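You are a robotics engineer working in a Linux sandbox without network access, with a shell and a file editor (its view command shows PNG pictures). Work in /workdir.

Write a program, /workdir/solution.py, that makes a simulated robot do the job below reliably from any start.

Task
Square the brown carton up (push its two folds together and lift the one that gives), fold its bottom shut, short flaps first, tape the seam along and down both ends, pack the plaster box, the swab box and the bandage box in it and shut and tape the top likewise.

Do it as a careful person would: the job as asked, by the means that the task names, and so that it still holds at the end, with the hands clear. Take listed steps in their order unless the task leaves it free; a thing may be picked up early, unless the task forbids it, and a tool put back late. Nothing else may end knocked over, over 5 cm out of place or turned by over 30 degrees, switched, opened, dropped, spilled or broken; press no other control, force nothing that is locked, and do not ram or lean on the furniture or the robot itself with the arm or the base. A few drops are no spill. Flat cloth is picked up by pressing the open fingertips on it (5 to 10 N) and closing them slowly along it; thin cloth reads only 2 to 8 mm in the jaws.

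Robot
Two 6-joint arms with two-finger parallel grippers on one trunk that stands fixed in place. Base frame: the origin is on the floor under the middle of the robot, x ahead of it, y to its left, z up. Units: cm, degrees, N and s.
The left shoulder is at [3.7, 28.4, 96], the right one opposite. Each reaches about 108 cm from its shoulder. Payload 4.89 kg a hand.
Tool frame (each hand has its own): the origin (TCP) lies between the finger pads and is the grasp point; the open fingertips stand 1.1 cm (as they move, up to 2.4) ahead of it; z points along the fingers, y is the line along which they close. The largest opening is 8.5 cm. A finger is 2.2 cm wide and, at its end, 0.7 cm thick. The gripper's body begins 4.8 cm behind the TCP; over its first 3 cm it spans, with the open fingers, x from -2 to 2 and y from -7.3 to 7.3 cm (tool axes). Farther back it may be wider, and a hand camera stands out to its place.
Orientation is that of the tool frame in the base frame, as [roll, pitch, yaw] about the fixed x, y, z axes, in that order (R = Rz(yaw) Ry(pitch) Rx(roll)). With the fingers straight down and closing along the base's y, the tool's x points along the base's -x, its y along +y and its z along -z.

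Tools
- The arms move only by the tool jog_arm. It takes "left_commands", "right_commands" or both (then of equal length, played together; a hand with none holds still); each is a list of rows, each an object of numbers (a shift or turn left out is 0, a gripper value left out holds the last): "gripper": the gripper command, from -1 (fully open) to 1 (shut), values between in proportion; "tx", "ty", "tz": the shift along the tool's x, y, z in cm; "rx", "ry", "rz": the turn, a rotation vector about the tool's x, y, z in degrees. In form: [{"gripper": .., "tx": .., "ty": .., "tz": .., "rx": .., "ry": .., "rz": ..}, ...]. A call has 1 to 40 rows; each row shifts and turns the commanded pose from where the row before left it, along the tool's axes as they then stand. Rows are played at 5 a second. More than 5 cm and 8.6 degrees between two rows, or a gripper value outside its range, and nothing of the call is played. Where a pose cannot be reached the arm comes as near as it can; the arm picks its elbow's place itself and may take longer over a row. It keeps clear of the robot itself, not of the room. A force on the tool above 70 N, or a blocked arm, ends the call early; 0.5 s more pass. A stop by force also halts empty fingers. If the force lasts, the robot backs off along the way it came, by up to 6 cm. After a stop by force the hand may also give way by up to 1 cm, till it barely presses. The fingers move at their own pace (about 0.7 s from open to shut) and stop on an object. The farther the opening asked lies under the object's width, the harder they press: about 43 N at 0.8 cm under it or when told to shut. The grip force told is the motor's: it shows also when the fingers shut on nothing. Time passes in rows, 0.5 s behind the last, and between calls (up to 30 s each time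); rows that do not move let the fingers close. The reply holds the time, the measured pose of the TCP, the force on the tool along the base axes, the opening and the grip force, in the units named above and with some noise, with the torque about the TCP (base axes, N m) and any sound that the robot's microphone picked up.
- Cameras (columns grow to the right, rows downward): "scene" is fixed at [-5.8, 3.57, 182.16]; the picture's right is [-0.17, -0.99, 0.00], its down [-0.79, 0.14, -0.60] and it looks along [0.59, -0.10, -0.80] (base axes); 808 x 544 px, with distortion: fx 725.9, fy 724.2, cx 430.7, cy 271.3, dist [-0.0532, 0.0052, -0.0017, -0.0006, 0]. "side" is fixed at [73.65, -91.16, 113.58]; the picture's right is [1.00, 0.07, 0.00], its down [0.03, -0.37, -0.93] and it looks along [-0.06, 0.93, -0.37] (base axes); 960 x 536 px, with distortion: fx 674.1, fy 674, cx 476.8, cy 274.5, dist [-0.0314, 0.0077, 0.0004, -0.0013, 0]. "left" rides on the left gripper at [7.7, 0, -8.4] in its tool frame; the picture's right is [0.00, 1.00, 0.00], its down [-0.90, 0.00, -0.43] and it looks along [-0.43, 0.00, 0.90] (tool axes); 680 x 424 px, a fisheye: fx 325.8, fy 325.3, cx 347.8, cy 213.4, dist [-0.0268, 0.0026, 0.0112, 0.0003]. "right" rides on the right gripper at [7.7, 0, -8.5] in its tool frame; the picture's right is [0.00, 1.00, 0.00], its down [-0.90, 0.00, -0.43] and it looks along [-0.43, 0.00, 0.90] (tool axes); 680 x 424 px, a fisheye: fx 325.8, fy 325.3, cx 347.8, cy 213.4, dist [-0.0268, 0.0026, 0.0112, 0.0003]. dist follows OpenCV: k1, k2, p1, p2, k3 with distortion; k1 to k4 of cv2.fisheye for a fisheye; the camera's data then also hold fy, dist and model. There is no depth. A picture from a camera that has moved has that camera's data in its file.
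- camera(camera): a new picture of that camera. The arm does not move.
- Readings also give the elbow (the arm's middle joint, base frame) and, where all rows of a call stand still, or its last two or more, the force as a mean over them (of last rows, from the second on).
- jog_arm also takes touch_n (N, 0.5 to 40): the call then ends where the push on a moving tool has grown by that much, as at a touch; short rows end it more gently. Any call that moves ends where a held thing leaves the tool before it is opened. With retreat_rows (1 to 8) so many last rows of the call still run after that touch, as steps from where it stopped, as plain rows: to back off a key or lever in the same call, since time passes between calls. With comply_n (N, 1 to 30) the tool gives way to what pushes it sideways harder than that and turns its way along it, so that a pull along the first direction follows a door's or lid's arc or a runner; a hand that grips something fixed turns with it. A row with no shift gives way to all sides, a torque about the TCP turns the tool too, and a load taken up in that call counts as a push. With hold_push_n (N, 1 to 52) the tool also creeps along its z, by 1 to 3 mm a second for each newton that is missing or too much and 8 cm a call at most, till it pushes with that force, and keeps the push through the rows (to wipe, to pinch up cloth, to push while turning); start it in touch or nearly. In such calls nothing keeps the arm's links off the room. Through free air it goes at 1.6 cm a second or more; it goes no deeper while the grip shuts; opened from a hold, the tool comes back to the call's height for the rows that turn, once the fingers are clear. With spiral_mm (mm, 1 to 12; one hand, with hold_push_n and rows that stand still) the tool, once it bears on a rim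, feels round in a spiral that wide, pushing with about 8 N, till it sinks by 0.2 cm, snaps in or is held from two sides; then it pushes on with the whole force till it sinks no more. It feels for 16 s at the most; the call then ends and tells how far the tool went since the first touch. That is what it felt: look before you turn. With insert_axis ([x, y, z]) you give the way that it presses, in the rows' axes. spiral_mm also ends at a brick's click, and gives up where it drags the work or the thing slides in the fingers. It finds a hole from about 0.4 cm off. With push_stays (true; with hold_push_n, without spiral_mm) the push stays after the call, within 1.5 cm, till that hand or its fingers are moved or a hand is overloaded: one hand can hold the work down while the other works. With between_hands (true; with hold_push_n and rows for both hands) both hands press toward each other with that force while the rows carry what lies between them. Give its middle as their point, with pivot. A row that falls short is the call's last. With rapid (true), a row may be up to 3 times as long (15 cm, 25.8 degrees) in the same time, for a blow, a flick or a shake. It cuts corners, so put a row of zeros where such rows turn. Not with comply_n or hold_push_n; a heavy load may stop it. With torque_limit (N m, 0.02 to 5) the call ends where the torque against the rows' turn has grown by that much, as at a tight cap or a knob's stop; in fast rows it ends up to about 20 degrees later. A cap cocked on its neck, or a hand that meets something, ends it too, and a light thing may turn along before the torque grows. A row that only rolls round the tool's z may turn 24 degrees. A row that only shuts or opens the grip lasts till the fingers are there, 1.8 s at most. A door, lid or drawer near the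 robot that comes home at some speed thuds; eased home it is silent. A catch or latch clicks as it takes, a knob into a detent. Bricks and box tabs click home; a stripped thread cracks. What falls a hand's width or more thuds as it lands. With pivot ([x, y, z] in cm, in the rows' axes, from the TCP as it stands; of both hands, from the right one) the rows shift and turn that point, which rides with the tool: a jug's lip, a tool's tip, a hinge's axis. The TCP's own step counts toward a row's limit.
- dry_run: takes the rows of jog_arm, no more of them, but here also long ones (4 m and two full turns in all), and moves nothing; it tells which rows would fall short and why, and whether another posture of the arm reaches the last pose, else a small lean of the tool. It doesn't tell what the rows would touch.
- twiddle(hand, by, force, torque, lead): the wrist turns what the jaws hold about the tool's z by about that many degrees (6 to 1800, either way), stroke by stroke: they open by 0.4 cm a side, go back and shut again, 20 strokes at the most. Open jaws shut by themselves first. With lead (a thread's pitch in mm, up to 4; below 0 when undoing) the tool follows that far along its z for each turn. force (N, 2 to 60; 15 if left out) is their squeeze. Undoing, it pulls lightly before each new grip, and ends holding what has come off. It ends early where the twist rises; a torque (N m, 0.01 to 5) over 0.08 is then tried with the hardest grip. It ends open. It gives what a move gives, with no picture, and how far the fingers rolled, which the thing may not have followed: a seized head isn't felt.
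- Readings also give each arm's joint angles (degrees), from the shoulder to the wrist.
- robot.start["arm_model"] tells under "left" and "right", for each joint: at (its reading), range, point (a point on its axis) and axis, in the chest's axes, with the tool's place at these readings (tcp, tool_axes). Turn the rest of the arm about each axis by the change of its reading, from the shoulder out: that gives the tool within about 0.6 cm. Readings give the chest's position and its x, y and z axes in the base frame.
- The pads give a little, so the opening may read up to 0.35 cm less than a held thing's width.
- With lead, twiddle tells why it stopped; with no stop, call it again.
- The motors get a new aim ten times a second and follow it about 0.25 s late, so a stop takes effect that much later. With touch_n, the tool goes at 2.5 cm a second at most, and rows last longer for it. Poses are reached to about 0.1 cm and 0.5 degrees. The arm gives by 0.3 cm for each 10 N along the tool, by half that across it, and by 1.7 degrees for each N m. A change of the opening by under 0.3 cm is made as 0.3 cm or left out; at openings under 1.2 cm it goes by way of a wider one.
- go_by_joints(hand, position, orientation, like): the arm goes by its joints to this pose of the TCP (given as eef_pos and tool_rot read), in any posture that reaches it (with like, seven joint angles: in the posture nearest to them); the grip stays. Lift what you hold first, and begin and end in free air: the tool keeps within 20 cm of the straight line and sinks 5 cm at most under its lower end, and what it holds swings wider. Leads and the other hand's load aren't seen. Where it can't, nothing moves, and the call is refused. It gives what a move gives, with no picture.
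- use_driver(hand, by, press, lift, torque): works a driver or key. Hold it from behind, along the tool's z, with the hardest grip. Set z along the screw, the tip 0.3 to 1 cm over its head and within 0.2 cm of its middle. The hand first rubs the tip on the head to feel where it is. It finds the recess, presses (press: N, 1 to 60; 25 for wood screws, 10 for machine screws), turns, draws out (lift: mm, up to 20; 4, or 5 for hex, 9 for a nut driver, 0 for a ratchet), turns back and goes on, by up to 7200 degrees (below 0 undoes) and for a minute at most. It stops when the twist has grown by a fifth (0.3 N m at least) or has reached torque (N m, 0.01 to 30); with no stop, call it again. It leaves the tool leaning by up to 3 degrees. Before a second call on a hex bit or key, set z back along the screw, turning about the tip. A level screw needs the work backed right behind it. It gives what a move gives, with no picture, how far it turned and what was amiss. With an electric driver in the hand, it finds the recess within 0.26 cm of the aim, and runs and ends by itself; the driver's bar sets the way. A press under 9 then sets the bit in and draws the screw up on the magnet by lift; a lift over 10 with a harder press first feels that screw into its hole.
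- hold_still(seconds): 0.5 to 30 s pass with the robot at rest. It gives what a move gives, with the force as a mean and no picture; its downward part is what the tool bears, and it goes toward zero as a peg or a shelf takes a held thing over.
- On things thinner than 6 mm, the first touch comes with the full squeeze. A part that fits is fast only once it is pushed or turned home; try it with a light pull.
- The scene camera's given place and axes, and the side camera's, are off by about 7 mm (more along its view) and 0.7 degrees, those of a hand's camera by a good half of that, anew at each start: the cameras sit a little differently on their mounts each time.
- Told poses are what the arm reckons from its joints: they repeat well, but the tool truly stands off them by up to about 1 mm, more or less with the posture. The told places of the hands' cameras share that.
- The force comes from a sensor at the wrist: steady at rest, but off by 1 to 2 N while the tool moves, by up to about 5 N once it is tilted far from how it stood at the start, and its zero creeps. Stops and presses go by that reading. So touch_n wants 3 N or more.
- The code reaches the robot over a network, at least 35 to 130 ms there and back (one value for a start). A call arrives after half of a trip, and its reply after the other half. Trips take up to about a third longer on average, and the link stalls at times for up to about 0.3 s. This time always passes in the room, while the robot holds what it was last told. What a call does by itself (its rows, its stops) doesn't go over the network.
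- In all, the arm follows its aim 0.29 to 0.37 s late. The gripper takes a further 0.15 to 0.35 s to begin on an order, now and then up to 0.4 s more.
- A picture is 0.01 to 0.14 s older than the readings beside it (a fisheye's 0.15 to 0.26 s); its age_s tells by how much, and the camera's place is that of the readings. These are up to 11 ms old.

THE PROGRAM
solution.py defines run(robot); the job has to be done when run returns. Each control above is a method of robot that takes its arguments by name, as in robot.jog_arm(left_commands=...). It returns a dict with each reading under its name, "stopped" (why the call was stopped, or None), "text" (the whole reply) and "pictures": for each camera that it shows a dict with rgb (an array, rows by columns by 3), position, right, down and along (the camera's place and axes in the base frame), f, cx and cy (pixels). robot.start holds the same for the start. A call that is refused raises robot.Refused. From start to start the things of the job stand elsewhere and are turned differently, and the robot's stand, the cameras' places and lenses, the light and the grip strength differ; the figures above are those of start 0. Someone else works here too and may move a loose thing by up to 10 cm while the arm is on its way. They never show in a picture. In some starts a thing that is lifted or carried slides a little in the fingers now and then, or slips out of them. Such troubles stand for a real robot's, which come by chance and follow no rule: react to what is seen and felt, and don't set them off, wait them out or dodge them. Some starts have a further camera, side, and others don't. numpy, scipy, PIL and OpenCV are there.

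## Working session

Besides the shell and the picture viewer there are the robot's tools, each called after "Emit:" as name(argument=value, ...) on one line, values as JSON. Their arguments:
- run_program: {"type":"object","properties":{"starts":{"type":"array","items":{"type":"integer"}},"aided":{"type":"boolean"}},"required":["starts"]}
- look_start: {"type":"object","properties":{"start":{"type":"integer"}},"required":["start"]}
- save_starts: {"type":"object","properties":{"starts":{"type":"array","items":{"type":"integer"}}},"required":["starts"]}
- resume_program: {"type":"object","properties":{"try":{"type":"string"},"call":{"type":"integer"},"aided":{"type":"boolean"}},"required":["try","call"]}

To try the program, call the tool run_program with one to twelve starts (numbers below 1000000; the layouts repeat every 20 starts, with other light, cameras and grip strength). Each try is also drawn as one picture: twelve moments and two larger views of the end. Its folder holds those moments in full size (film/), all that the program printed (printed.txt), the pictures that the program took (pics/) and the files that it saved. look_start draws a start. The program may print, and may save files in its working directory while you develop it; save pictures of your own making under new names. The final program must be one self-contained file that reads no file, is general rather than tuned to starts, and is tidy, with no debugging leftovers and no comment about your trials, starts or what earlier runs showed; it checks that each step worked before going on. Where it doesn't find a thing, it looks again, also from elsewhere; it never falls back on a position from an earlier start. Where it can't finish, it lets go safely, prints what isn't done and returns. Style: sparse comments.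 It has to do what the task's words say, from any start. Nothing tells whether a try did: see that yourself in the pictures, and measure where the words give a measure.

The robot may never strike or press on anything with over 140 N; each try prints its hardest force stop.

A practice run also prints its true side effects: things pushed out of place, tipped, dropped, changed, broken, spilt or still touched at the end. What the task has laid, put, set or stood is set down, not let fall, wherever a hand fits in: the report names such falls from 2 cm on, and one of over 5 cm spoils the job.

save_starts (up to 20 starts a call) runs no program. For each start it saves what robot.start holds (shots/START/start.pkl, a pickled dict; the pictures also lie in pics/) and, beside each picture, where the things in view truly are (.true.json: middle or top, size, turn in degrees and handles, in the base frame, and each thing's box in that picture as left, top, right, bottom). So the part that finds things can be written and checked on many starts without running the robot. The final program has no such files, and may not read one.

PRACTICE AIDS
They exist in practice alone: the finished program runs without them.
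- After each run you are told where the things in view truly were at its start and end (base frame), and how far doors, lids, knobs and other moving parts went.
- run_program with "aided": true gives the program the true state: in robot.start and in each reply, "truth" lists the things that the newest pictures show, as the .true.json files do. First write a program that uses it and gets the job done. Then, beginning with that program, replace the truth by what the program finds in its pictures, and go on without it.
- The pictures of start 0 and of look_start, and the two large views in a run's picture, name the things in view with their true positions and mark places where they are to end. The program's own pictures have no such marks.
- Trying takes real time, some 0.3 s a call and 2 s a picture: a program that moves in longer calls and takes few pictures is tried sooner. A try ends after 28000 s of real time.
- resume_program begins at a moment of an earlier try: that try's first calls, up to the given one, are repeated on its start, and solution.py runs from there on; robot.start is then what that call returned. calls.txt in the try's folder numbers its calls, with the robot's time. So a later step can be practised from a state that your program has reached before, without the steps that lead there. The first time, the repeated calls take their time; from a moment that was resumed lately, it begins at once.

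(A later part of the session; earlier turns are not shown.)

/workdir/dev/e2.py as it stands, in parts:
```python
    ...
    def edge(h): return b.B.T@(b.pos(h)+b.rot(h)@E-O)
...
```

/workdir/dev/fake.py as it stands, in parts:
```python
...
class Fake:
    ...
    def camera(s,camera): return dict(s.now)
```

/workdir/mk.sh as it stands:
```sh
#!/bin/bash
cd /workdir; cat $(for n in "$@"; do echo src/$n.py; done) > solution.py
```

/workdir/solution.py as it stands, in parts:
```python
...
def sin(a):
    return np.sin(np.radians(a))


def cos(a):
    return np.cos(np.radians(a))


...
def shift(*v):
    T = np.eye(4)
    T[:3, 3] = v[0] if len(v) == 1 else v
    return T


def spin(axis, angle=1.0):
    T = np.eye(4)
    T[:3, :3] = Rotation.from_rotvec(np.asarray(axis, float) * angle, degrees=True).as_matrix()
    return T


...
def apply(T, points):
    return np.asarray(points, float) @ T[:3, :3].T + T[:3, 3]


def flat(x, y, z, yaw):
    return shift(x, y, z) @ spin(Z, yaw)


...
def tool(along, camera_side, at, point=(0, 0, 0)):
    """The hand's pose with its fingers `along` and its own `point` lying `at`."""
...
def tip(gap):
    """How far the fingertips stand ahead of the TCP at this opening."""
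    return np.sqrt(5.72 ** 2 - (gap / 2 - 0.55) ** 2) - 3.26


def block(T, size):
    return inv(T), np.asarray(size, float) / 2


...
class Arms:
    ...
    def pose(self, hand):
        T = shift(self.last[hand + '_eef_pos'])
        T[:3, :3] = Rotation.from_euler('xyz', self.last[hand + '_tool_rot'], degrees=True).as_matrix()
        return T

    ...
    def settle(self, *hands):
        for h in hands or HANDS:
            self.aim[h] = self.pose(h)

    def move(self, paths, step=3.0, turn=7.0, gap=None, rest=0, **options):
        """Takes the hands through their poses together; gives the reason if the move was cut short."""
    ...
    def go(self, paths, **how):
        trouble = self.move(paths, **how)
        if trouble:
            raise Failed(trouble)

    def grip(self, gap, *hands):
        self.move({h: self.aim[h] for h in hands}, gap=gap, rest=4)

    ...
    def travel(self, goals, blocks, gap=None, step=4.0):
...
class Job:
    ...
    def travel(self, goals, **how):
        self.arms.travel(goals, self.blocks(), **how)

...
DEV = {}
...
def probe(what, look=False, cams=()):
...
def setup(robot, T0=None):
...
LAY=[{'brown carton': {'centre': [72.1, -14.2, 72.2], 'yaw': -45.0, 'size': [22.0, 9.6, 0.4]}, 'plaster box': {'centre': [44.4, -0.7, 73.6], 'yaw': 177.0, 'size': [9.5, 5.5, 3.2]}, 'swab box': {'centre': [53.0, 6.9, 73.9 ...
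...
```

```bash
cd /workdir && cat dev/e4.py; echo ------; cat dev/e3.py | head -80; tail -30 runs/016_start13/printed.txt; tail -5 runs/016_start13/calls.txt; ls runs/016_start13 runs/016_start13/pics
```

```text
def run(robot):
    b=Bot(robot)
    a=np.radians(-45); u=np.array([np.cos(a),np.sin(a),0]); v=np.cross(UP,u)
    b.cam('side'); T=things(b.last); g=T['brown carton']
    O=np.array([*g['centre'][:2],72.]); b.B=np.column_stack([u,v,UP]); b.O=O
    P=lambda x,y,z:O+x*u+y*v+z*UP
    def M(th):
        t=np.radians(th); A=np.cos(t)*u+np.sin(t)*UP; return rotv(UP*90)@np.column_stack([A,np.cross(-v,A),-v])
    ph=np.array([-20.15,3.6,.2]); Rh=rotv([0,-30,0])@frame(-UP,[0,1,0])
    def Gp(x,y,z,th): return (P(x,y,z)+M(th)@ph,M(th)@Rh)
    b.move(left=(P(-25,0,25),None),right=Gp(-3.5,0,6,-60),pad=1)
    def test(x,y,dx,press,z=2.4):
        print('TEST',x,y,dx,press)
        b.sync('right'); b.move(right=Gp(x,y,3.3,-60))
        b.move(right=Gp(x,y,0,-60),touch_n=4,step=.25)
        z=(b.p['right']-Gp(x,y,0,-60)[0])[2]
        b.move(right=Gp(x,y,z-press,-60),pad=6)
        b.move(right=Gp(x,y+dx,z-press,-60),step=.5,pad=3)
        b.move(right=Gp(x,y+dx,z+3,-60),step=.7,pad=3); b.cam('side')
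    test(-3.5,1,-5,.7)
    test(-3.5,-2,-6,.7)
    test(-3.5,-2,6,.7)
------
def run(robot):
    b=Bot(robot); T=things(robot.start); g=T['brown carton']
    a=np.radians(g['yaw']); u=np.array([np.cos(a),np.sin(a),0]); v=np.cross(UP,u)
    O=np.array([*g['centre'][:2],72.]); b.B=np.column_stack([u,v,UP]); b.O=O
    P=lambda x,y,z:O+x*u+y*v+z*UP
    gun=T['red tape gun']; a=np.radians(gun['yaw']); ga=np.array([np.cos(a),np.sin(a),0]); gs=np.cross(UP,ga)
    c=np.array(gun['centre']); G=np.column_stack([ga,gs,UP]); roller=c+14.15*ga-4.9*gs
    R=rotv(-gs*30)@frame(-UP,gs); p=c-6*ga-1.3*gs+UP*.2
    b.move(right=(p-R[:,2]*10+UP*3,R),grip={'right':gcmd(5)})
    b.move(right=(p,R),step=1.5,pad=1); b.grip('right',rows=5)
    Rh=G.T@R; ph=G.T@(p-roller)
    b.sync('right'); b.move(right=(p+UP*15,R),step=1.5,pad=3); state(b,'side'); b.cam('right')
    def Gp(x,z,th):
        t=np.radians(th); A=np.cos(t)*u+np.sin(t)*UP; M=np.column_stack([A,np.cross(-v,A),-v])
        return (P(x,0,z)+M@ph,M@Rh)
    RL=rotv(-v*35)@frame(-UP,v)
    b.move(right=Gp(20,8,-75),left=(P(-8,0,9),RL),pad=3,grip={'left':gcmd(8.5)}); state(b,'side'); b.cam('left')
    b.move(left=(P(-8,0,1),RL),touch_n=10,step=.4); b.move(left=(b.p['left']-UP*.4,None),pad=2)
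    b.move(right=Gp(12,3.5,-75),pad=1); b.cam('left')
    b.move(right=Gp(12,0,-75),touch_n=6,step=.25)
    z=(b.B.T@(b.p['right']-Gp(12,0,-75)[0]))[2]; print('z',z)
    b.move(right=Gp(12,z-.3,-75),pad=3); b.cam('side')
    for x in (11,9,6,3):
        b.move(right=Gp(x,z-.3,-75),step=.7,pad=3)
    b.cam('side'); b.cam('left')
    b.move(right=Gp(2,z+3,-75),step=.7,pad=3); b.cam('side')
    for th in (-100,-120,-135):
        b.move(right=Gp(2,z+3,th),step=.7,turn=4,pad=3); b.cam('side')
    b.move(right=Gp(1,z+5,-135),step=.7,pad=3); b.cam('side')
    b.move(right=Gp(1,z+10,-135),step=.7,pad=3); state(b,'side')
    r [  2.52 -11.97  23.72] e [0. 0. 0.] F [ 1.1 -4.8  1.9] T [-0.21  0.14  0.06] g 0.0 [  2   8 126 161  67 -37]
    STATE backB=12 backT=0 backW=90 frontB=13 frontT=0 leftB=81 leftT=-0 leftW=90 rightB=78 rightW=90
     brown carton [  2.55 -10.75  12.4 ] yaw -2.0 tilt 90
plan fold the flaps 1.0 {'left': (1, 25, 0, 1), 'right': (-1, 25, 0, 1)}
[folded] t=122.9  []
    l [-4.14 -3.19 15.78] e [-0.01  0.01  0.14] F [0.9 0.1 2.7] T [ 0.06 -0.01  0.03] g 0.0 [ 30  34  91 138  87 -14]
    r [ 9.29 -3.18 15.77] e [-0.03  0.02  0.13] F [-1.   0.6  3. ] T [-0.04  0.05 -0.02] g 0.0 [   7   36   82  109   79 -129]
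    STATE backB=1 backT=0 backW=93 frontB=2 frontT=0 leftB=136 leftT=-0 leftW=87 rightB=132 rightT=-0 rightW=87
     brown carton [  2.33 -10.82  12.4 ] yaw -1.0 tilt 90
[let go] t=125.6  []
    l [-3.69 -3.21 27.24] e [ 0.04 -0.01 -0.  ] F [-0.8  0.4  0. ] T [-0.05 -0.06 -0.01] g 0.0 [ 29  24  93 141  83 -14]
    r [ 8.95 -3.22 27.31] e [ 0.02 -0.02  0.07] F [1.4 0.1 0.6] T [-0.04  0.1  -0.05] g 0.0 [   5   34   67   84   71 -133]
    STATE backB=1 backT=0 backW=93 frontB=2 frontT=0 leftB=87 leftT=-0 leftW=87 rightB=86 rightT=-0 rightW=87
     brown carton [  2.33 -10.82  12.4 ] yaw -1.0 tilt 90
plan fold the flaps 1.0 {'left': (1, 25, 30, 1), 'right': (-1, 35, 0, 1)}
[folded] t=143.4  []
    l [ 1.83 -0.59 20.62] e [0.03 0.35 0.51] F [-1.   7.4  9. ] T [ 0.24 -0.08  0.14] g 0.0 [  21   36   87  142   58 -115]
    r [ 2.55 -6.05 20.29] e [-0.05 -0.13  0.22] F [-0.2 -5.4  5.6] T [-0.21  0.1   0.03] g 0.0 [  7  18 119 166  69 -33]
    STATE backB=77 backT=-2 backW=91 frontB=87 frontT=4 leftB=90 leftT=-0 leftW=89 rightB=89 rightT=-0 rightW=89
     brown carton [  2.19 -11.81  12.4 ] yaw -5.0 tilt 90
[let go] t=146.2  []
    l [ 1.97  4.37 30.  ] e [-0.03 -0.01  0.05] F [-1.7  0.6 -0.1] T [-0.05 -0.18  0.06] g 0.0 [  17   32   78  126   57 -119]
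    r [  2.55 -10.99  29.56] e [-0.05  0.05  0.01] F [1.  0.7 0.6] T [-0.09  0.13  0.03] g 0.0 [  3   3 120 151  67 -36]
    STATE backB=44 backT=-1 backW=91 frontB=50 frontT=2 leftB=88 leftT=-0 leftW=89 rightB=87 rightT=-0 rightW=89
     brown carton [  2.26 -11.6   12.4 ] yaw -5.0 tilt 90
[end] t=146.2  []
    l [ 1.97  4.37 30.  ] e [-0.03 -0.01  0.05] F [-1.7  0.6 -0.1] T [-0.05 -0.18  0.06] g 0.0 [  17   32   78  126   57 -119]
    r [  2.55 -10.99  29.56] e [-0.05  0.05  0.01] F [1.  0.7 0.6] T [-0.09  0.13  0.03] g 0.0 [  3   3 120 151  67 -36]
    STATE backB=44 backT=-1 backW=91 frontB=50 frontT=2 leftB=88 leftT=-0 leftW=89 rightB=87 rightT=-0 rightW=89
     brown carton [  2.26 -11.6   12.4 ] yaw -5.0 tilt 90
47 143.6 s camera
48 146.2 s jog_arm
49 146.3 s camera
50 146.4 s camera
51 146.5 s camera
runs/016_start13:
calls.txt
film
film.png
pics
printed.txt
solution.py

runs/016_start13/pics:
045_side.json
045_side.png
047_side.json
047_side.png
051_side.json
051_side.png
059_side.json
059_side.png
061_side.json
061_side.png
066_side.json
066_side.png
069_side.json
069_side.png
070_left.json
070_left.png
071_right.json
071_right.png
```

View /workdir/shots/13/pics/000_scene.png

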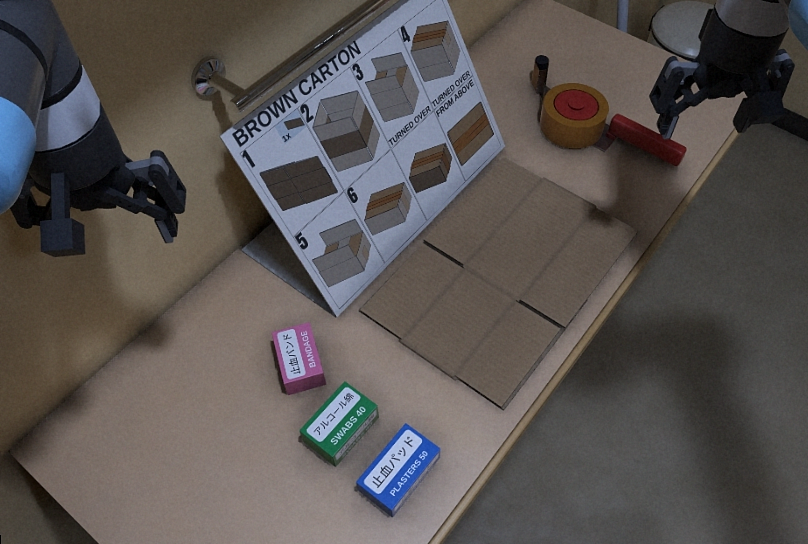

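```bash
cd /workdir && cat > src/t3.py <<'EOF'


ROLLER = shift(14.2, -5.05, 0)
HELD = inv(ROLLER) @ tool((sin(30), 0, -cos(30)), -X, (-6, -1.71, 0.2))


def gun_at(C, u, z, th):
    return C @ shift(u, 0, z) @ spin(X, 90) @ spin(Z, th) @ HELD


def run(robot):
    job, F, T = setup(robot, LAY[13])
    a = job.arms
    C = flat(64.4, -12.1, 89.1, -50.3)
    DEV['W'] = C
    job.loose['carton'] = block(C @ shift(0, 0, -6), (23, 16, 23))
    g = T['red tape gun']; G = flat(*g['centre'], g['yaw'])
    grasp = G @ ROLLER @ HELD
    def left(u, z, lean=35):
        return C @ tool((sin(lean), 0, -cos(lean)), -X, (u, 0, z), (-1.1, 0, tip(8.5)))
    job.travel({'left': left(-5, 7), 'right': shift(0, 0, 3) @ grasp @ shift(0, 0, -8)}, gap={'left': 8.5, 'right': 5})
    print(a.move({'left': left(-5, 0)}, step=0.5, touch_n=15))
    probe('pressed', True)
    a.go({'right': grasp}, step=1.5, rest=1)
    a.grip(0, 'right')
    a.settle('right')
    a.go({'right': shift(0, 0, 15) @ a.aim['right']})
    a.go({'right': gun_at(C, 20, -4, -80)}, rest=3)
    probe('near', True)
    print(a.move({'right': gun_at(C, 11, -4, -80)}, step=0.4, touch_n=4))
    a.go({'right': a.aim['right']}, rest=4)
    probe('touch', True, ['left'])
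    print('roller', apply(inv(C), (a.pose('right') @ inv(HELD))[:3, 3]))
EOF
./mk.sh core steps dev lay t3; python3 -c "
exec(open('solution.py').read())
C=np.eye(4); print(gun_at(C,0,0,-60)@inv(HELD)); print(gun_at(C,0,0,-60))"
```

```text
[[ 0.5   0.87  0.   -0.  ]
 [-0.    0.   -1.   -0.  ]
 [-0.87  0.5   0.    0.  ]
 [ 0.    0.    0.    1.  ]]
[[-0.43  0.87  0.25 -7.21]
 [ 0.5   0.    0.87 -0.2 ]
 [ 0.75  0.5  -0.43 19.16]
 [ 0.    0.    0.    1.  ]]
```

Emit:
resume_program(try="016_start13", call=51, aided=true)

```text
start 13: the program ran to its end; ended at 177 s after 12 calls; force stops 0; side effects: carton back bottom is still touched; carton front bottom is still touched; carton gun is still touched; picture: runs/017_start13/film.png
truly, at the start (base frame, cm): brown carton middle [65.0, -7.1, 72.2], turned -45.0 degrees; plaster box middle [42.1, 6.0, 73.6], turned -45.0 degrees; brown carton inside top [62.0, -10.1, 79.8], turned -45.0 degrees; swab box middle [48.8, 12.7, 73.9], turned -45.0 degrees; bandage box middle [58.8, 17.6, 73.8], turned 11.0 degrees; brown carton back bottom flap middle [69.5, -23.8, 73.1], turned to 0.0 degrees (shut 90.0, open 0.0); brown carton right bottom flap middle [72.3, -26.0, 72.4], turned to -0.0 degrees (shut 90.0, open 0.0); brown carton back wall middle [75.6, -17.7, 73.1], turned to 178.0 degrees (shut 90.0, open 0.0); brown carton right wall middle [78.1, -20.2, 72.4], turned to 2.0 degrees (shut 90.0, open 0.0); brown carton front bottom flap middle [58.9, -13.2, 72.2], turned to 0.0 degrees (shut 90.0, open 0.0); brown carton right top flap middle [83.9, -14.3, 72.4], turned to -0.0 degrees (shut 90.0, open 0.0); brown carton back top flap middle [81.7, -11.6, 73.1], turned to 0.0 degrees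 (shut 90.0, open 0.0); brown carton left bottom flap middle [56.7, -10.4, 72.8], turned to 0.0 degrees (shut 90.0, open 0.0); red tape gun middle [96.5, -32.9, 74.9], turned 45.0 degrees; brown carton left wall middle [62.5, -4.6, 72.8], turned to 2.0 degrees (shut 90.0, open 0.0); brown carton front top flap middle [71.1, -1.0, 72.2], turned to 0.0 degrees (shut 90.0, open 0.0)
truly, at the end (base frame, cm): brown carton middle [58.5, -16.7, 84.4], turned -50.0 degrees; plaster box middle [42.1, 6.0, 73.6], turned -45.0 degrees; brown carton inside top [64.3, -11.7, 88.6], turned -50.0 degrees; swab box middle [48.8, 12.7, 73.9], turned -45.0 degrees; bandage box middle [58.8, 17.6, 73.8], turned 11.0 degrees; brown carton left bottom flap middle [59.6, -6.3, 88.9], turned to 89.2 degrees (shut 90.0, open 0.0); brown carton front bottom flap middle [61.3, -14.3, 90.0], turned to 78.3 degrees (shut 90.0, open 0.0); brown carton back bottom flap middle [67.6, -9.4, 90.1], turned to 77.0 degrees (shut 90.0, open 0.0); brown carton left wall middle [57.3, -3.3, 84.4], turned to 88.7 degrees (shut 90.0, open 0.0); red tape gun middle [73.9, -23.2, 100.0], turned -50.0 degrees; brown carton back wall middle [70.4, -7.0, 84.4], turned to 91.3 degrees (shut 90.0, open 0.0); brown carton right bottom flap middle [69.2, -17.4, 88.9], turned to 89.1 degrees (shut 90.0, open 0.0); brown carton left top flap middle [57.3, -3.3, 76.1], turned to -0.0 degrees (shut 90.0, open 0.0); brown carton front top flap middle [58.5, -16.6, 75.8], turned to 0.7 degrees (shut 90.0, open 0.0); brown carton back top flap middle [70.4, -7.1, 75.8], turned to 0.5 degrees (shut 90.0, open 0.0); brown carton right wall middle [71.6, -20.4, 84.4], turned to 88.7 degrees (shut 90.0, open 0.0)
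truly, parts that move: brown carton back bottom flap turns from 90 (shut) to 0 (open) degrees: 0 at the start, -1.5 to 83.5 on the way, 77 at the end; brown carton right bottom flap turns from 90 (shut) to 0 (open) degrees: -0 at the start, -0 to 132.1 on the way, 89.1 at the end; brown carton back wall turns from 90 (shut) to 0 (open) degrees: 178 at the start, 90.4 to 178 on the way, 91.3 at the end; brown carton right wall turns from 90 (shut) to 0 (open) degrees: 2 at the start, 2 to 89.6 on the way, 88.7 at the end; brown carton front bottom flap turns from 90 (shut) to 0 (open) degrees: 0 at the start, -1.5 to 86.6 on the way, 78.3 at the end; brown carton right top flap turns from 90 (shut) to 0 (open) degrees: -0 at the start, -0 to -0 on the way, -0 at the end; brown carton back top flap turns from 90 (shut) to 0 (open) degrees: 0 at the start, -1.9 to 0.5 on the way, 0.5 at the end; brown carton left bottom flap turns from 90 (shut) to 0 (open) degrees: 0 at the start, 0 to 136.4 on the way, 89.2 at the end
stopped in row 14 (left hand): the force on the tool changed by as much as was asked; the commanded pose now lies on the row's line, as far along as the tool got
[pressed] t=156.3 stopped in row 14 (left hand): the force on the tool changed by as much as was asked; the commanded pose now lies on the row's line, as far along as the tool got []
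    l [-6.43 -0.01  2.04] e [0. 0. 0.] F [0.8 0.5 8.5] T [-0.08 -0.09 -0.07] g 8.65 [ 27  30 104 168  77 -19]
    r [39.2   1.65 -3.98] e [0.06 0.04 0.09] F [0.9 0.7 1.6] T [-0.17  0.11  0.05] g 5.05 [-16  49  72 137  64 -57]
    STATE backB=83 backT=0 backW=91 frontB=84 frontT=1 leftB=89 leftT=-0 leftW=89 rightB=89 rightW=89
     brown carton [-0.15 -7.54 -4.7 ] yaw 0.3 tilt 90
     red tape gun [ 36.51  11.41 -14.2 ] yaw 95.3 tilt 0
[near] t=169.7  []
    l [-6.48  0.07  2.16] e [-0.05  0.08  0.12] F [1.8 1.  9.1] T [-0.12 -0.05 -0.09] g 8.65 [ 27  30 104 168  77 -19]
    r [19.78 -0.2  16.45] e [ 0.   -0.   -0.02] F [ 1.7  0.8 -2.8] T [-0.18  0.31  0.16] g 2.21 [-12  22 109 182  51 142]
    STATE backB=82 backT=0 backW=91 frontB=83 frontT=1 leftB=89 leftT=-0 leftW=89 rightB=89 rightW=89
     brown carton [-0.15 -7.54 -4.7 ] yaw 0.3 tilt 90
     red tape gun [22.5   0.17 10.9 ] yaw 1.3 tilt 90
stopped in row 23 (right hand): the force on the tool changed by as much as was asked; the commanded pose now lies on the row's line, as far along as the tool got
[touch] t=176.8  []
    l [-6.61  0.07  2.48] e [-0.18  0.08  0.44] F [-3.5  0.7  7.6] T [-0.08 -0.01 -0.05] g 8.65 [ 27  30 104 168  77 -19]
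    r [11.77 -0.14 16.47] e [ 0.01 -0.06  0.03] F [ 4.   1.  -2.9] T [-0.18 -0.22  0.08] g 2.21 [ -5  18 116 188  57 146]
    STATE backB=77 backT=0 backW=91 frontB=78 frontT=1 leftB=89 leftT=-0 leftW=89 rightB=89 rightW=89
     brown carton [-0.23 -7.48 -4.7 ] yaw 0.3 tilt 90
     red tape gun [14.61  0.22 10.9 ] yaw 0.3 tilt 90
roller [12.26  0.05 -4.  ]
```

```bash
cd /workdir && ls runs/017_start13/pics; cat dev/mont.py; python3 - <<'EOF'
from PIL import Image
import glob
fs=sorted(glob.glob('runs/017_start13/pics/*side.png'))
im=Image.open(fs[-1]); print(im.size); im.save('v/a.png')
EOF
```

```text
072_right.json
072_right.png
076_side.json
076_side.png
082_side.json
082_side.png
085_side.json
085_side.png
086_left.json
086_left.png
import sys
from PIL import Image, ImageDraw
def mont(files,out,cols=2,scale=1.0,labels=None):
    ims=[Image.open(f).convert('RGB') if isinstance(f,str) else f for f in files]
    ims=[i.resize((int(i.width*scale),int(i.height*scale)),Image.LANCZOS) for i in ims]
    w=max(i.width for i in ims);h=max(i.height for i in ims)
    rows=(len(ims)+cols-1)//cols
    M=Image.new('RGB',(w*cols,h*rows))
    d=ImageDraw.Draw(M)
    for k,i in enumerate(ims):
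        M.paste(i,((k%cols)*w,(k//cols)*h))
        l=labels[k] if labels else (files[k][-28:] if isinstance(files[k],str) else str(k))
        d.text(((k%cols)*w+3,(k//cols)*h+3),l,fill=(255,255,0))
    M.save(out)
if __name__=='__main__':
    mont(sys.argv[4:],sys.argv[1],int(sys.argv[2]),float(sys.argv[3]))
(960, 536)
```

View /workdir/v/a.png

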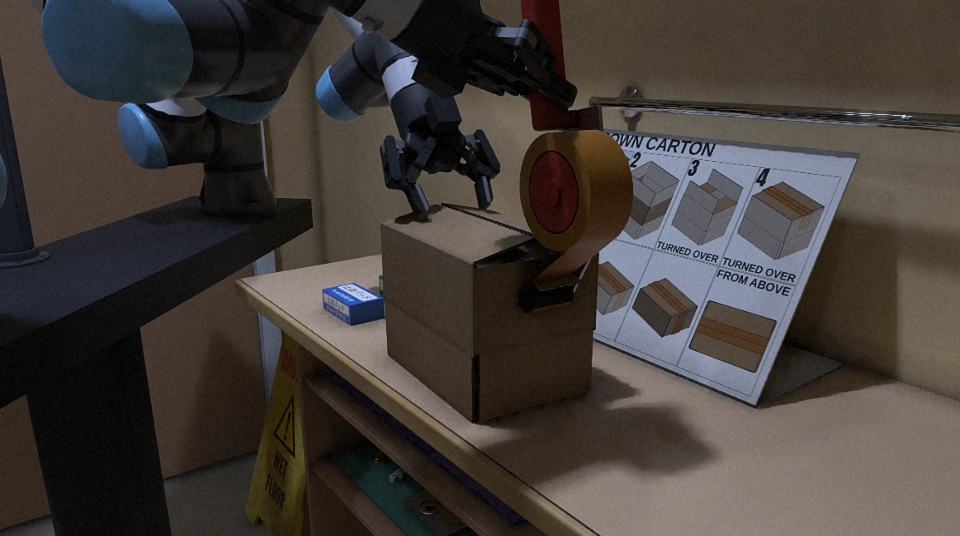

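```bash
cd /workdir && tail -3 runs/017_start13/calls.txt; cat > src/t3.py <<'EOF'


ROLLER = shift(14.2, -5.05, 0)
HELD = inv(ROLLER) @ tool((sin(30), 0, -cos(30)), -X, (-6, -1.71, 0.2))


def gun_at(C, u, z, th):
    return C @ shift(u, 0, z) @ spin(X, 90) @ spin(Z, th) @ HELD


def run(robot):
    job, F, T = setup(robot, LAY[13])
    a = job.arms
    C = flat(64.4, -12.1, 89.1, -50.3)
    DEV['W'] = C
    def left(u, z, lean=35):
        return C @ tool((sin(lean), 0, -cos(lean)), -X, (u, 0, z), (-1.1, 0, tip(8.5)))
    def pr(w, look=True):
        probe(w, look)
        print('    roller', apply(inv(C), (a.pose('right') @ inv(HELD))[:3, 3]))
    a.go({'left': shift(0, 0, -1.3) @ a.aim['left']}, step=0.3, rest=3)
    pr('pressed')
    a.go({'right': gun_at(C, 12.1, -4, -80)}, step=0.3, rest=4)
    pr('wall')
    a.go({'right': gun_at(C, 12.1, -0.3, -80)}, step=0.5, rest=3)
    pr('up')
    a.go({'right': [gun_at(C, 11.1 + 1.1 * cos(t), 0.1 + 1.3 * sin(t), -80 + t / 9) for t in (0, 30, 60, 90)]}, step=0.4, rest=3)
    pr('corner')
    a.go({'right': gun_at(C, 6, 1.4, -70)}, step=0.5, rest=3)
    pr('top')
    robot.camera(camera='left')
EOF
./mk.sh core steps dev lay t3
```

```text
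61 176.8 s jog_arm
62 176.9 s camera
63 177.0 s camera
```

Emit:
resume_program(try="017_start13", call=63, aided=true)

```text
start 13: the program ran to its end; ended at 194 s after 11 calls; force stops 0; side effects: carton back bottom is still touched; carton front bottom is still touched; picture: runs/018_start13/film.png
truly, at the start (base frame, cm): brown carton middle [65.0, -7.1, 72.2], turned -45.0 degrees; plaster box middle [42.1, 6.0, 73.6], turned -45.0 degrees; brown carton inside top [62.0, -10.1, 79.8], turned -45.0 degrees; swab box middle [48.8, 12.7, 73.9], turned -45.0 degrees; bandage box middle [58.8, 17.6, 73.8], turned 11.0 degrees; brown carton back bottom flap middle [69.5, -23.8, 73.1], turned to 0.0 degrees (shut 90.0, open 0.0); brown carton right bottom flap middle [72.3, -26.0, 72.4], turned to -0.0 degrees (shut 90.0, open 0.0); brown carton back wall middle [75.6, -17.7, 73.1], turned to 178.0 degrees (shut 90.0, open 0.0); brown carton right wall middle [78.1, -20.2, 72.4], turned to 2.0 degrees (shut 90.0, open 0.0); brown carton front bottom flap middle [58.9, -13.2, 72.2], turned to 0.0 degrees (shut 90.0, open 0.0); brown carton right top flap middle [83.9, -14.3, 72.4], turned to -0.0 degrees (shut 90.0, open 0.0); brown carton back top flap middle [81.7, -11.6, 73.1], turned to 0.0 degrees (shut 90.0, open 0.0); brown carton left bottom flap middle [56.7, -10.4, 72.8], turned to 0.0 degrees (shut 90.0, open 0.0); red tape gun middle [96.5, -32.9, 74.9], turned 45.0 degrees; brown carton left wall middle [62.5, -4.6, 72.8], turned to 2.0 degrees (shut 90.0, open 0.0); brown carton front top flap middle [71.1, -1.0, 72.2], turned to 0.0 degrees (shut 90.0, open 0.0)
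truly, at the end (base frame, cm): brown carton middle [58.6, -16.7, 84.4], turned -50.0 degrees; plaster box middle [42.1, 6.0, 73.6], turned -45.0 degrees; brown carton inside top [64.5, -11.8, 88.6], turned -50.0 degrees; swab box middle [48.8, 12.7, 73.9], turned -45.0 degrees; bandage box middle [58.8, 17.6, 73.8], turned 11.0 degrees; brown carton left bottom flap middle [59.8, -6.3, 88.8], turned to 90.0 degrees (shut 90.0, open 0.0); brown carton front bottom flap middle [61.5, -14.3, 89.2], turned to 90.3 degrees (shut 90.0, open 0.0); brown carton back bottom flap middle [67.6, -9.6, 89.2], turned to 90.2 degrees (shut 90.0, open 0.0); brown carton left wall middle [57.4, -3.3, 84.4], turned to 88.7 degrees (shut 90.0, open 0.0); brown carton back wall middle [70.6, -7.1, 84.4], turned to 91.3 degrees (shut 90.0, open 0.0); brown carton right bottom flap middle [69.4, -17.6, 88.8], turned to 90.0 degrees (shut 90.0, open 0.0); brown carton left top flap middle [57.4, -3.4, 76.1], turned to -0.0 degrees (shut 90.0, open 0.0); brown carton front top flap middle [58.6, -16.7, 75.8], turned to 0.2 degrees (shut 90.0, open 0.0); brown carton right wall middle [71.7, -20.5, 84.4], turned to 88.7 degrees (shut 90.0, open 0.0); brown carton right top flap middle [71.7, -20.5, 76.2], turned to -0.0 degrees (shut 90.0, open 0.0); carton leaflet middle [87.0, 4.2, 85.3], turned -45.0 degrees
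truly, parts that move: brown carton back bottom flap turns from 90 (shut) to 0 (open) degrees: 0 at the start, 0 to 90.2 on the way, 90.2 at the end; brown carton right bottom flap turns from 90 (shut) to 0 (open) degrees: -0 at the start, -0 to 90 on the way, 90 at the end; brown carton back wall turns from 90 (shut) to 0 (open) degrees: 178 at the start, 91.1 to 178 on the way, 91.3 at the end; brown carton right wall turns from 90 (shut) to 0 (open) degrees: 2 at the start, 2 to 88.9 on the way, 88.7 at the end; brown carton front bottom flap turns from 90 (shut) to 0 (open) degrees: 0 at the start, 0 to 90.3 on the way, 90.3 at the end; brown carton right top flap turns from 90 (shut) to 0 (open) degrees: -0 at the start, -0 to -0 on the way, -0 at the end; brown carton back top flap turns from 90 (shut) to 0 (open) degrees: 0 at the start, -0.6 to 1 on the way, 1 at the end; brown carton left bottom flap turns from 90 (shut) to 0 (open) degrees: 0 at the start, 0 to 90 on the way, 90 at the end
[pressed] t=179.1  []
    l [-6.4   0.05  1.57] e [0.09 0.   0.33] F [-1.5  0.4 16.9] T [-0.29  0.04 -0.1 ] g 8.75 [ 27  31 104 169  77 -19]
    r [12.08 -0.98 14.13] e [-0.03 -0.04  0.04] F [2.5 0.7 1.6] T [-0.18  0.2   0.27] g 0.0 [ -8  20 117 189  52 133]
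    STATE backB=89 backT=1 backW=91 frontB=90 frontT=1 leftB=90 leftT=-0 leftW=89 rightB=90 rightT=-0 rightW=89
     brown carton [-0.15 -7.54 -4.7 ] yaw 0.3 tilt 90
    roller [15.28 -0.66 -6.09]
[wall] t=182.5  []
    l [-6.4   0.05  1.56] e [0.09 0.   0.32] F [-1.4  0.3 16.6] T [-0.28  0.04 -0.01] g 8.75 [ 27  31 104 169  77 -19]
    r [11.85 -0.29 16.49] e [-0.03 -0.09  0.02] F [2.  0.3 1. ] T [-0.1   0.18  0.19] g 0.0 [ -6  18 116 188  56 146]
    STATE backB=90 backT=1 backW=91 frontB=90 frontT=0 leftB=90 leftT=-0 leftW=89 rightB=90 rightT=-0 rightW=89
     brown carton [-0.15 -7.54 -4.7 ] yaw 0.3 tilt 90
    roller [12.09 -0.05 -3.98]
[up] t=185.6  []
    l [-6.4   0.05  1.55] e [0.09 0.   0.31] F [-1.6  0.1 16.6] T [-0.27  0.04  0.01] g 8.75 [ 27  31 104 169  77 -19]
    r [11.82 -0.32 20.19] e [-0.06 -0.12  0.02] F [2.  1.3 1.3] T [-0.2   0.18  0.17] g 0.0 [ -6  14 114 182  56 146]
    STATE backB=90 backT=1 backW=91 frontB=90 frontT=0 leftB=90 leftT=-0 leftW=89 rightB=90 rightT=-0 rightW=89
     brown carton [-0.09 -7.46 -4.7 ] yaw 0.3 tilt 90
    roller [12.05 -0.09 -0.28]
[corner] t=190.2  []
    l [-6.4   0.05  1.54] e [0.09 0.   0.3 ] F [-1.5  0.4 16.6] T [-0.3   0.04  0.  ] g 8.75 [ 27  31 104 169  77 -19]
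    r [ 7.35 -0.32 21.56] e [ 0.02 -0.12  0.04] F [2.5 1.  1.3] T [-0.14  0.24  0.25] g 0.0 [  0  11 117 187  65 143]
    STATE backB=90 backT=1 backW=91 frontB=90 frontT=0 leftB=90 leftT=-0 leftW=89 rightB=90 rightT=-0 rightW=89
     brown carton [-0.09 -7.46 -4.7 ] yaw 0.3 tilt 90
    roller [11.11 -0.11  1.43]
[top] t=193.9  []
    l [-6.4   0.05  1.54] e [0.09 0.   0.3 ] F [-1.6  0.4 16.4] T [-0.3   0.03  0.02] g 8.75 [ 27  31 104 169  77 -19]
    r [ 2.15 -0.25 21.56] e [-0.08 -0.05  0.04] F [1.7 1.3 1.6] T [-0.22  0.19  0.16] g 0.0 [  6  10 119 189  70 146]
    STATE backB=90 backT=1 backW=91 frontB=90 frontT=0 leftB=90 leftT=-0 leftW=89 rightB=90 rightT=-0 rightW=89
     brown carton [-0.17 -7.4  -4.7 ] yaw 0.3 tilt 90
    roller [ 5.89 -0.05  1.43]
```

```bash
cd /workdir && ls runs/018_start13/pics runs/018_start13/film; cat runs/018_start13/calls.txt | tail -26;  cat runs/017_start13/calls.txt | tail -14
```

```text
runs/018_start13/film:
00_146s.png
01_146s.png
02_156s.png
03_156s.png
04_169s.png
05_169s.png
06_179s.png
07_179s.png
08_190s.png
09_190s.png
10_194s.png
11_194s.png

runs/018_start13/pics:
088_left.json
088_left.png
091_side.json
091_side.png
093_side.json
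093_side.png
095_side.json
095_side.png
098_side.json
098_side.png
100_side.json
100_side.png
101_left.json
101_left.png
49 146.3 s camera
50 146.4 s camera
51 146.5 s camera
52 152.7 s jog_arm
53 156.3 s jog_arm
54 156.4 s camera
55 158.9 s jog_arm
56 161.3 s jog_arm
57 163.0 s jog_arm
58 169.3 s jog_arm
59 169.4 s camera
60 174.8 s jog_arm
61 176.5 s jog_arm
62 176.6 s camera
63 176.7 s camera
64 179.1 s jog_arm
65 179.1 s camera
66 182.5 s jog_arm
67 182.6 s camera
68 185.6 s jog_arm
69 185.7 s camera
70 190.2 s jog_arm
71 190.3 s camera
72 193.9 s jog_arm
73 194.0 s camera
74 194.1 s camera
50 146.4 s camera
51 146.5 s camera
52 152.7 s jog_arm
53 156.3 s jog_arm
54 156.4 s camera
55 158.9 s jog_arm
56 161.3 s jog_arm
57 163.0 s jog_arm
58 169.7 s jog_arm
59 169.8 s camera
60 175.0 s jog_arm
61 176.8 s jog_arm
62 176.9 s camera
63 177.0 s camera
```

View /workdir/runs/018_start13/film.png

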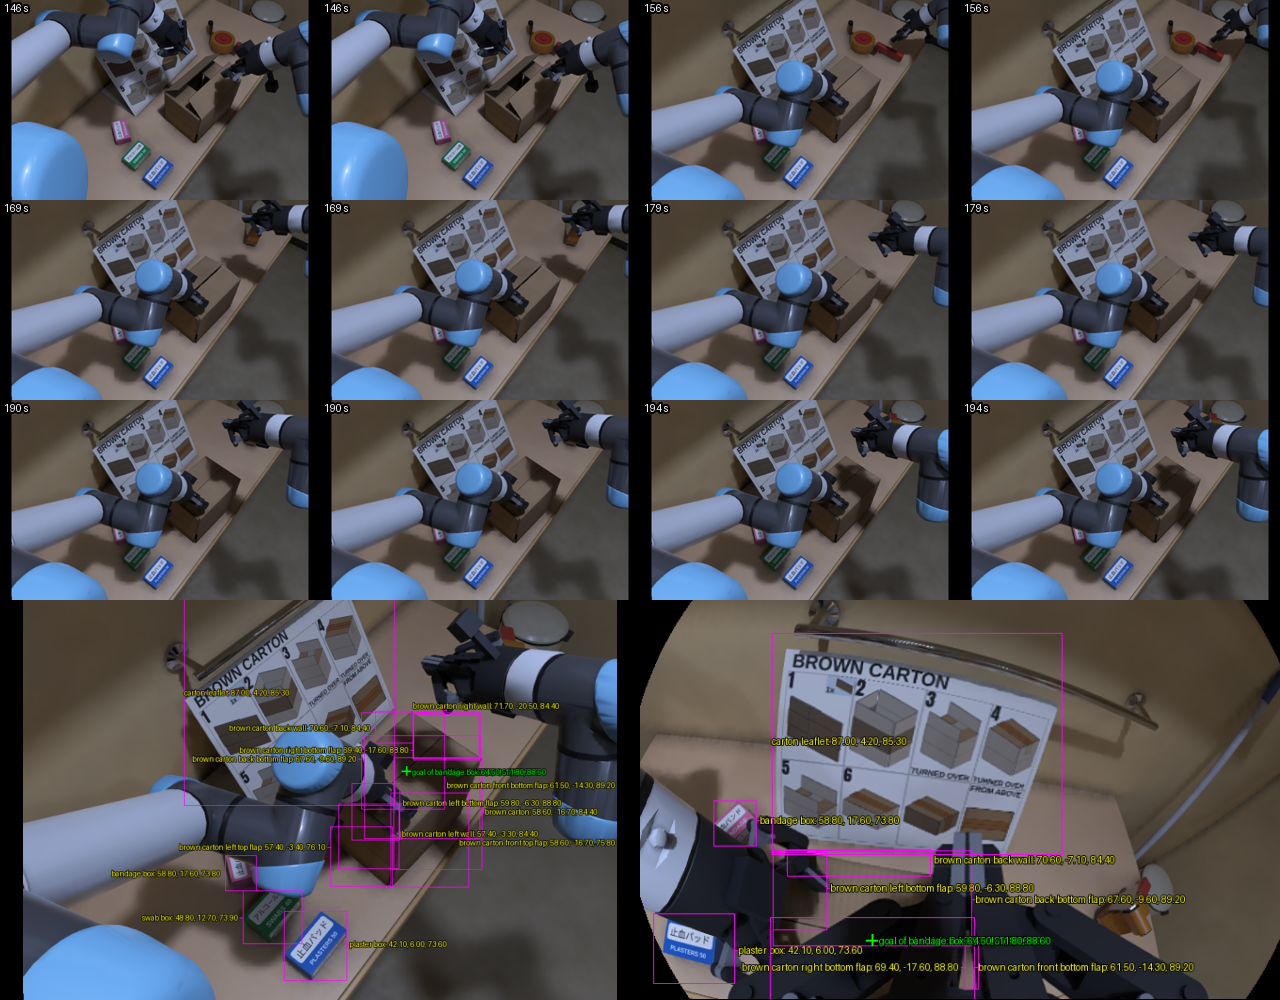

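```bash
cd /workdir && python3 dev/mont.py v/a.png 2 0.8 runs/018_start13/film/04_169s.png runs/018_start13/film/06_179s.png runs/018_start13/pics/091_side.png runs/017_start13/pics/082_side.png; cat runs/018_start13/printed.txt | head -5; ls runs/018_start13
```

```text
[pressed] t=179.1  []
    l [-6.4   0.05  1.57] e [0.09 0.   0.33] F [-1.5  0.4 16.9] T [-0.29  0.04 -0.1 ] g 8.75 [ 27  31 104 169  77 -19]
    r [12.08 -0.98 14.13] e [-0.03 -0.04  0.04] F [2.5 0.7 1.6] T [-0.18  0.2   0.27] g 0.0 [ -8  20 117 189  52 133]
    STATE backB=89 backT=1 backW=91 frontB=90 frontT=1 leftB=90 leftT=-0 leftW=89 rightB=90 rightT=-0 rightW=89
     brown carton [-0.15 -7.54 -4.7 ] yaw 0.3 tilt 90
calls.txt
film
film.png
pics
printed.txt
solution.py
```

View /workdir/v/a.png

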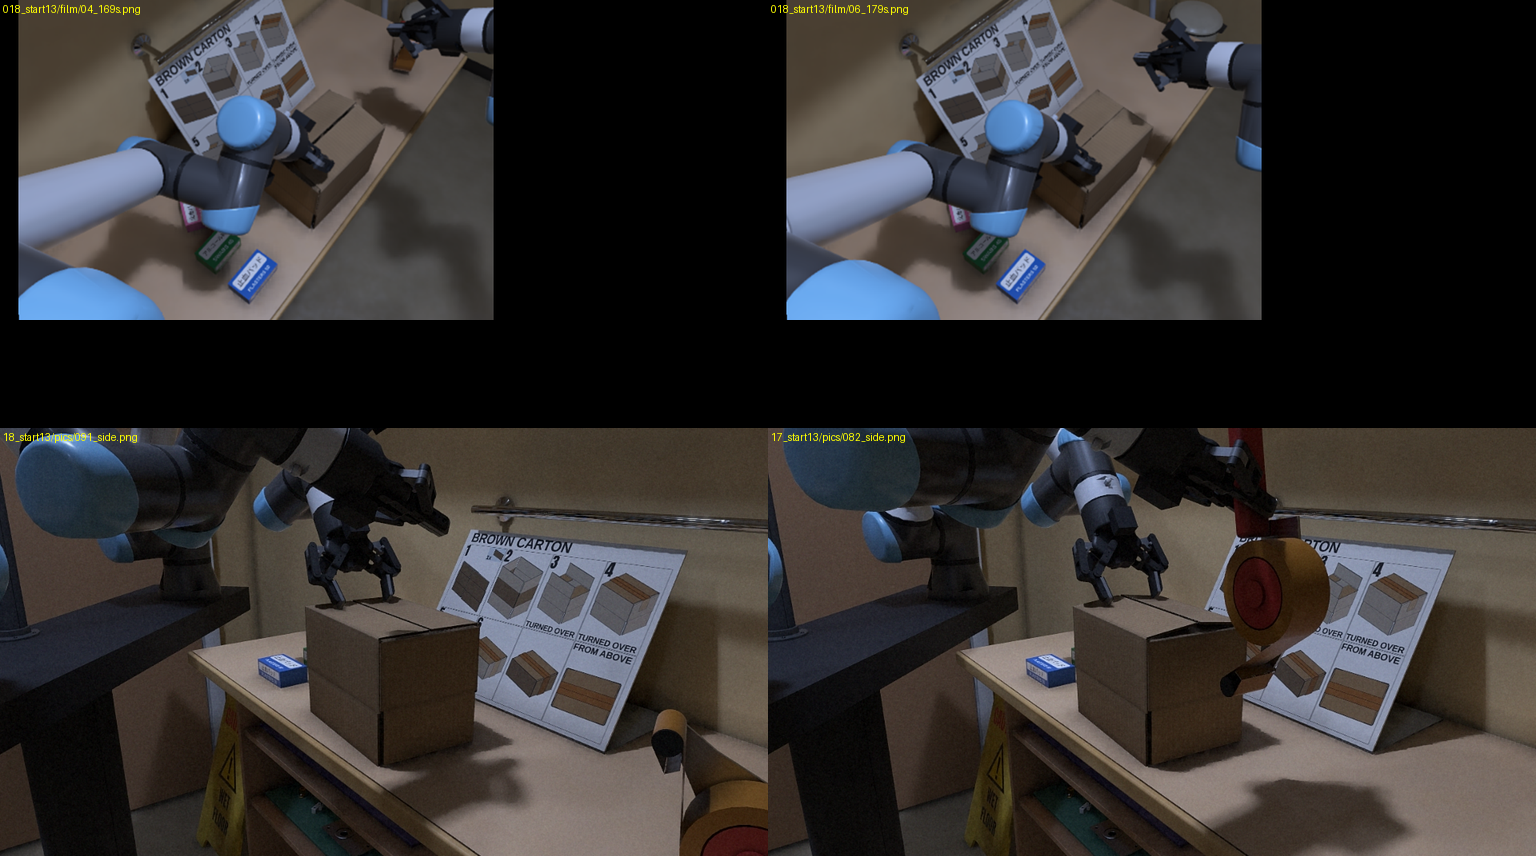

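```bash
cd /workdir
cat > src/t3.py <<'EOF'


ROLLER = shift(14.2, -5.05, 0)
HELD = inv(ROLLER) @ tool((sin(30), 0, -cos(30)), -X, (-6, -1.71, 0.2))


def gun_at(C, u, z, th):
    return C @ shift(u, 0, z) @ spin(X, 90) @ spin(Z, th) @ HELD


def run(robot):
    job, F, T = setup(robot, LAY[13])
    a = job.arms
    C = flat(64.4, -12.1, 89.1, -50.3)
    DEV['W'] = C
    job.loose['carton'] = block(C @ shift(0, 0, -6), (23, 16, 23))
    g = T['red tape gun']; G = flat(*g['centre'], g['yaw'])
    grasp = G @ ROLLER @ HELD
    def left(u, z, lean=35):
        return C @ tool((sin(lean), 0, -cos(lean)), -X, (u, 0, z), (-1.1, 0, tip(8.5)))
    def pr(w, look=True):
        probe(w, look)
        print('    roller', apply(inv(C), (a.pose('right') @ inv(HELD))[:3, 3]))
    job.travel({'left': left(-5, 7), 'right': shift(0, 0, 3) @ grasp @ shift(0, 0, -8)}, gap={'left': 8.5, 'right': 5})
    a.go({'left': left(-5, -0.05), 'right': grasp}, step=1, rest=1)
    a.grip(0, 'right')
    a.settle('right')
    a.go({'right': shift(0, 0, 15) @ a.aim['right']})
    a.go({'right': gun_at(C, 15, -4, -80)}, rest=3)
    pr('near', False)
    a.go({'right': gun_at(C, 12.1, -4, -80)}, step=0.3, rest=4)
    pr('wall')
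    a.go({'right': gun_at(C, 12.1, -0.3, -80)}, step=0.5, rest=3)
    pr('up')
    a.go({'right': [gun_at(C, 11.1 + 1.1 * cos(t), 0.1 + 1.3 * sin(t), -80 + t / 9) for t in (0, 30, 60, 90)]}, step=0.4, rest=3)
    pr('corner')
    a.go({'right': gun_at(C, 6, 1.4, -70)}, step=0.5, rest=3)
    pr('top')
    robot.camera(camera='left')
EOF
./mk.sh core steps dev lay t3
```

```text
(no output)
```

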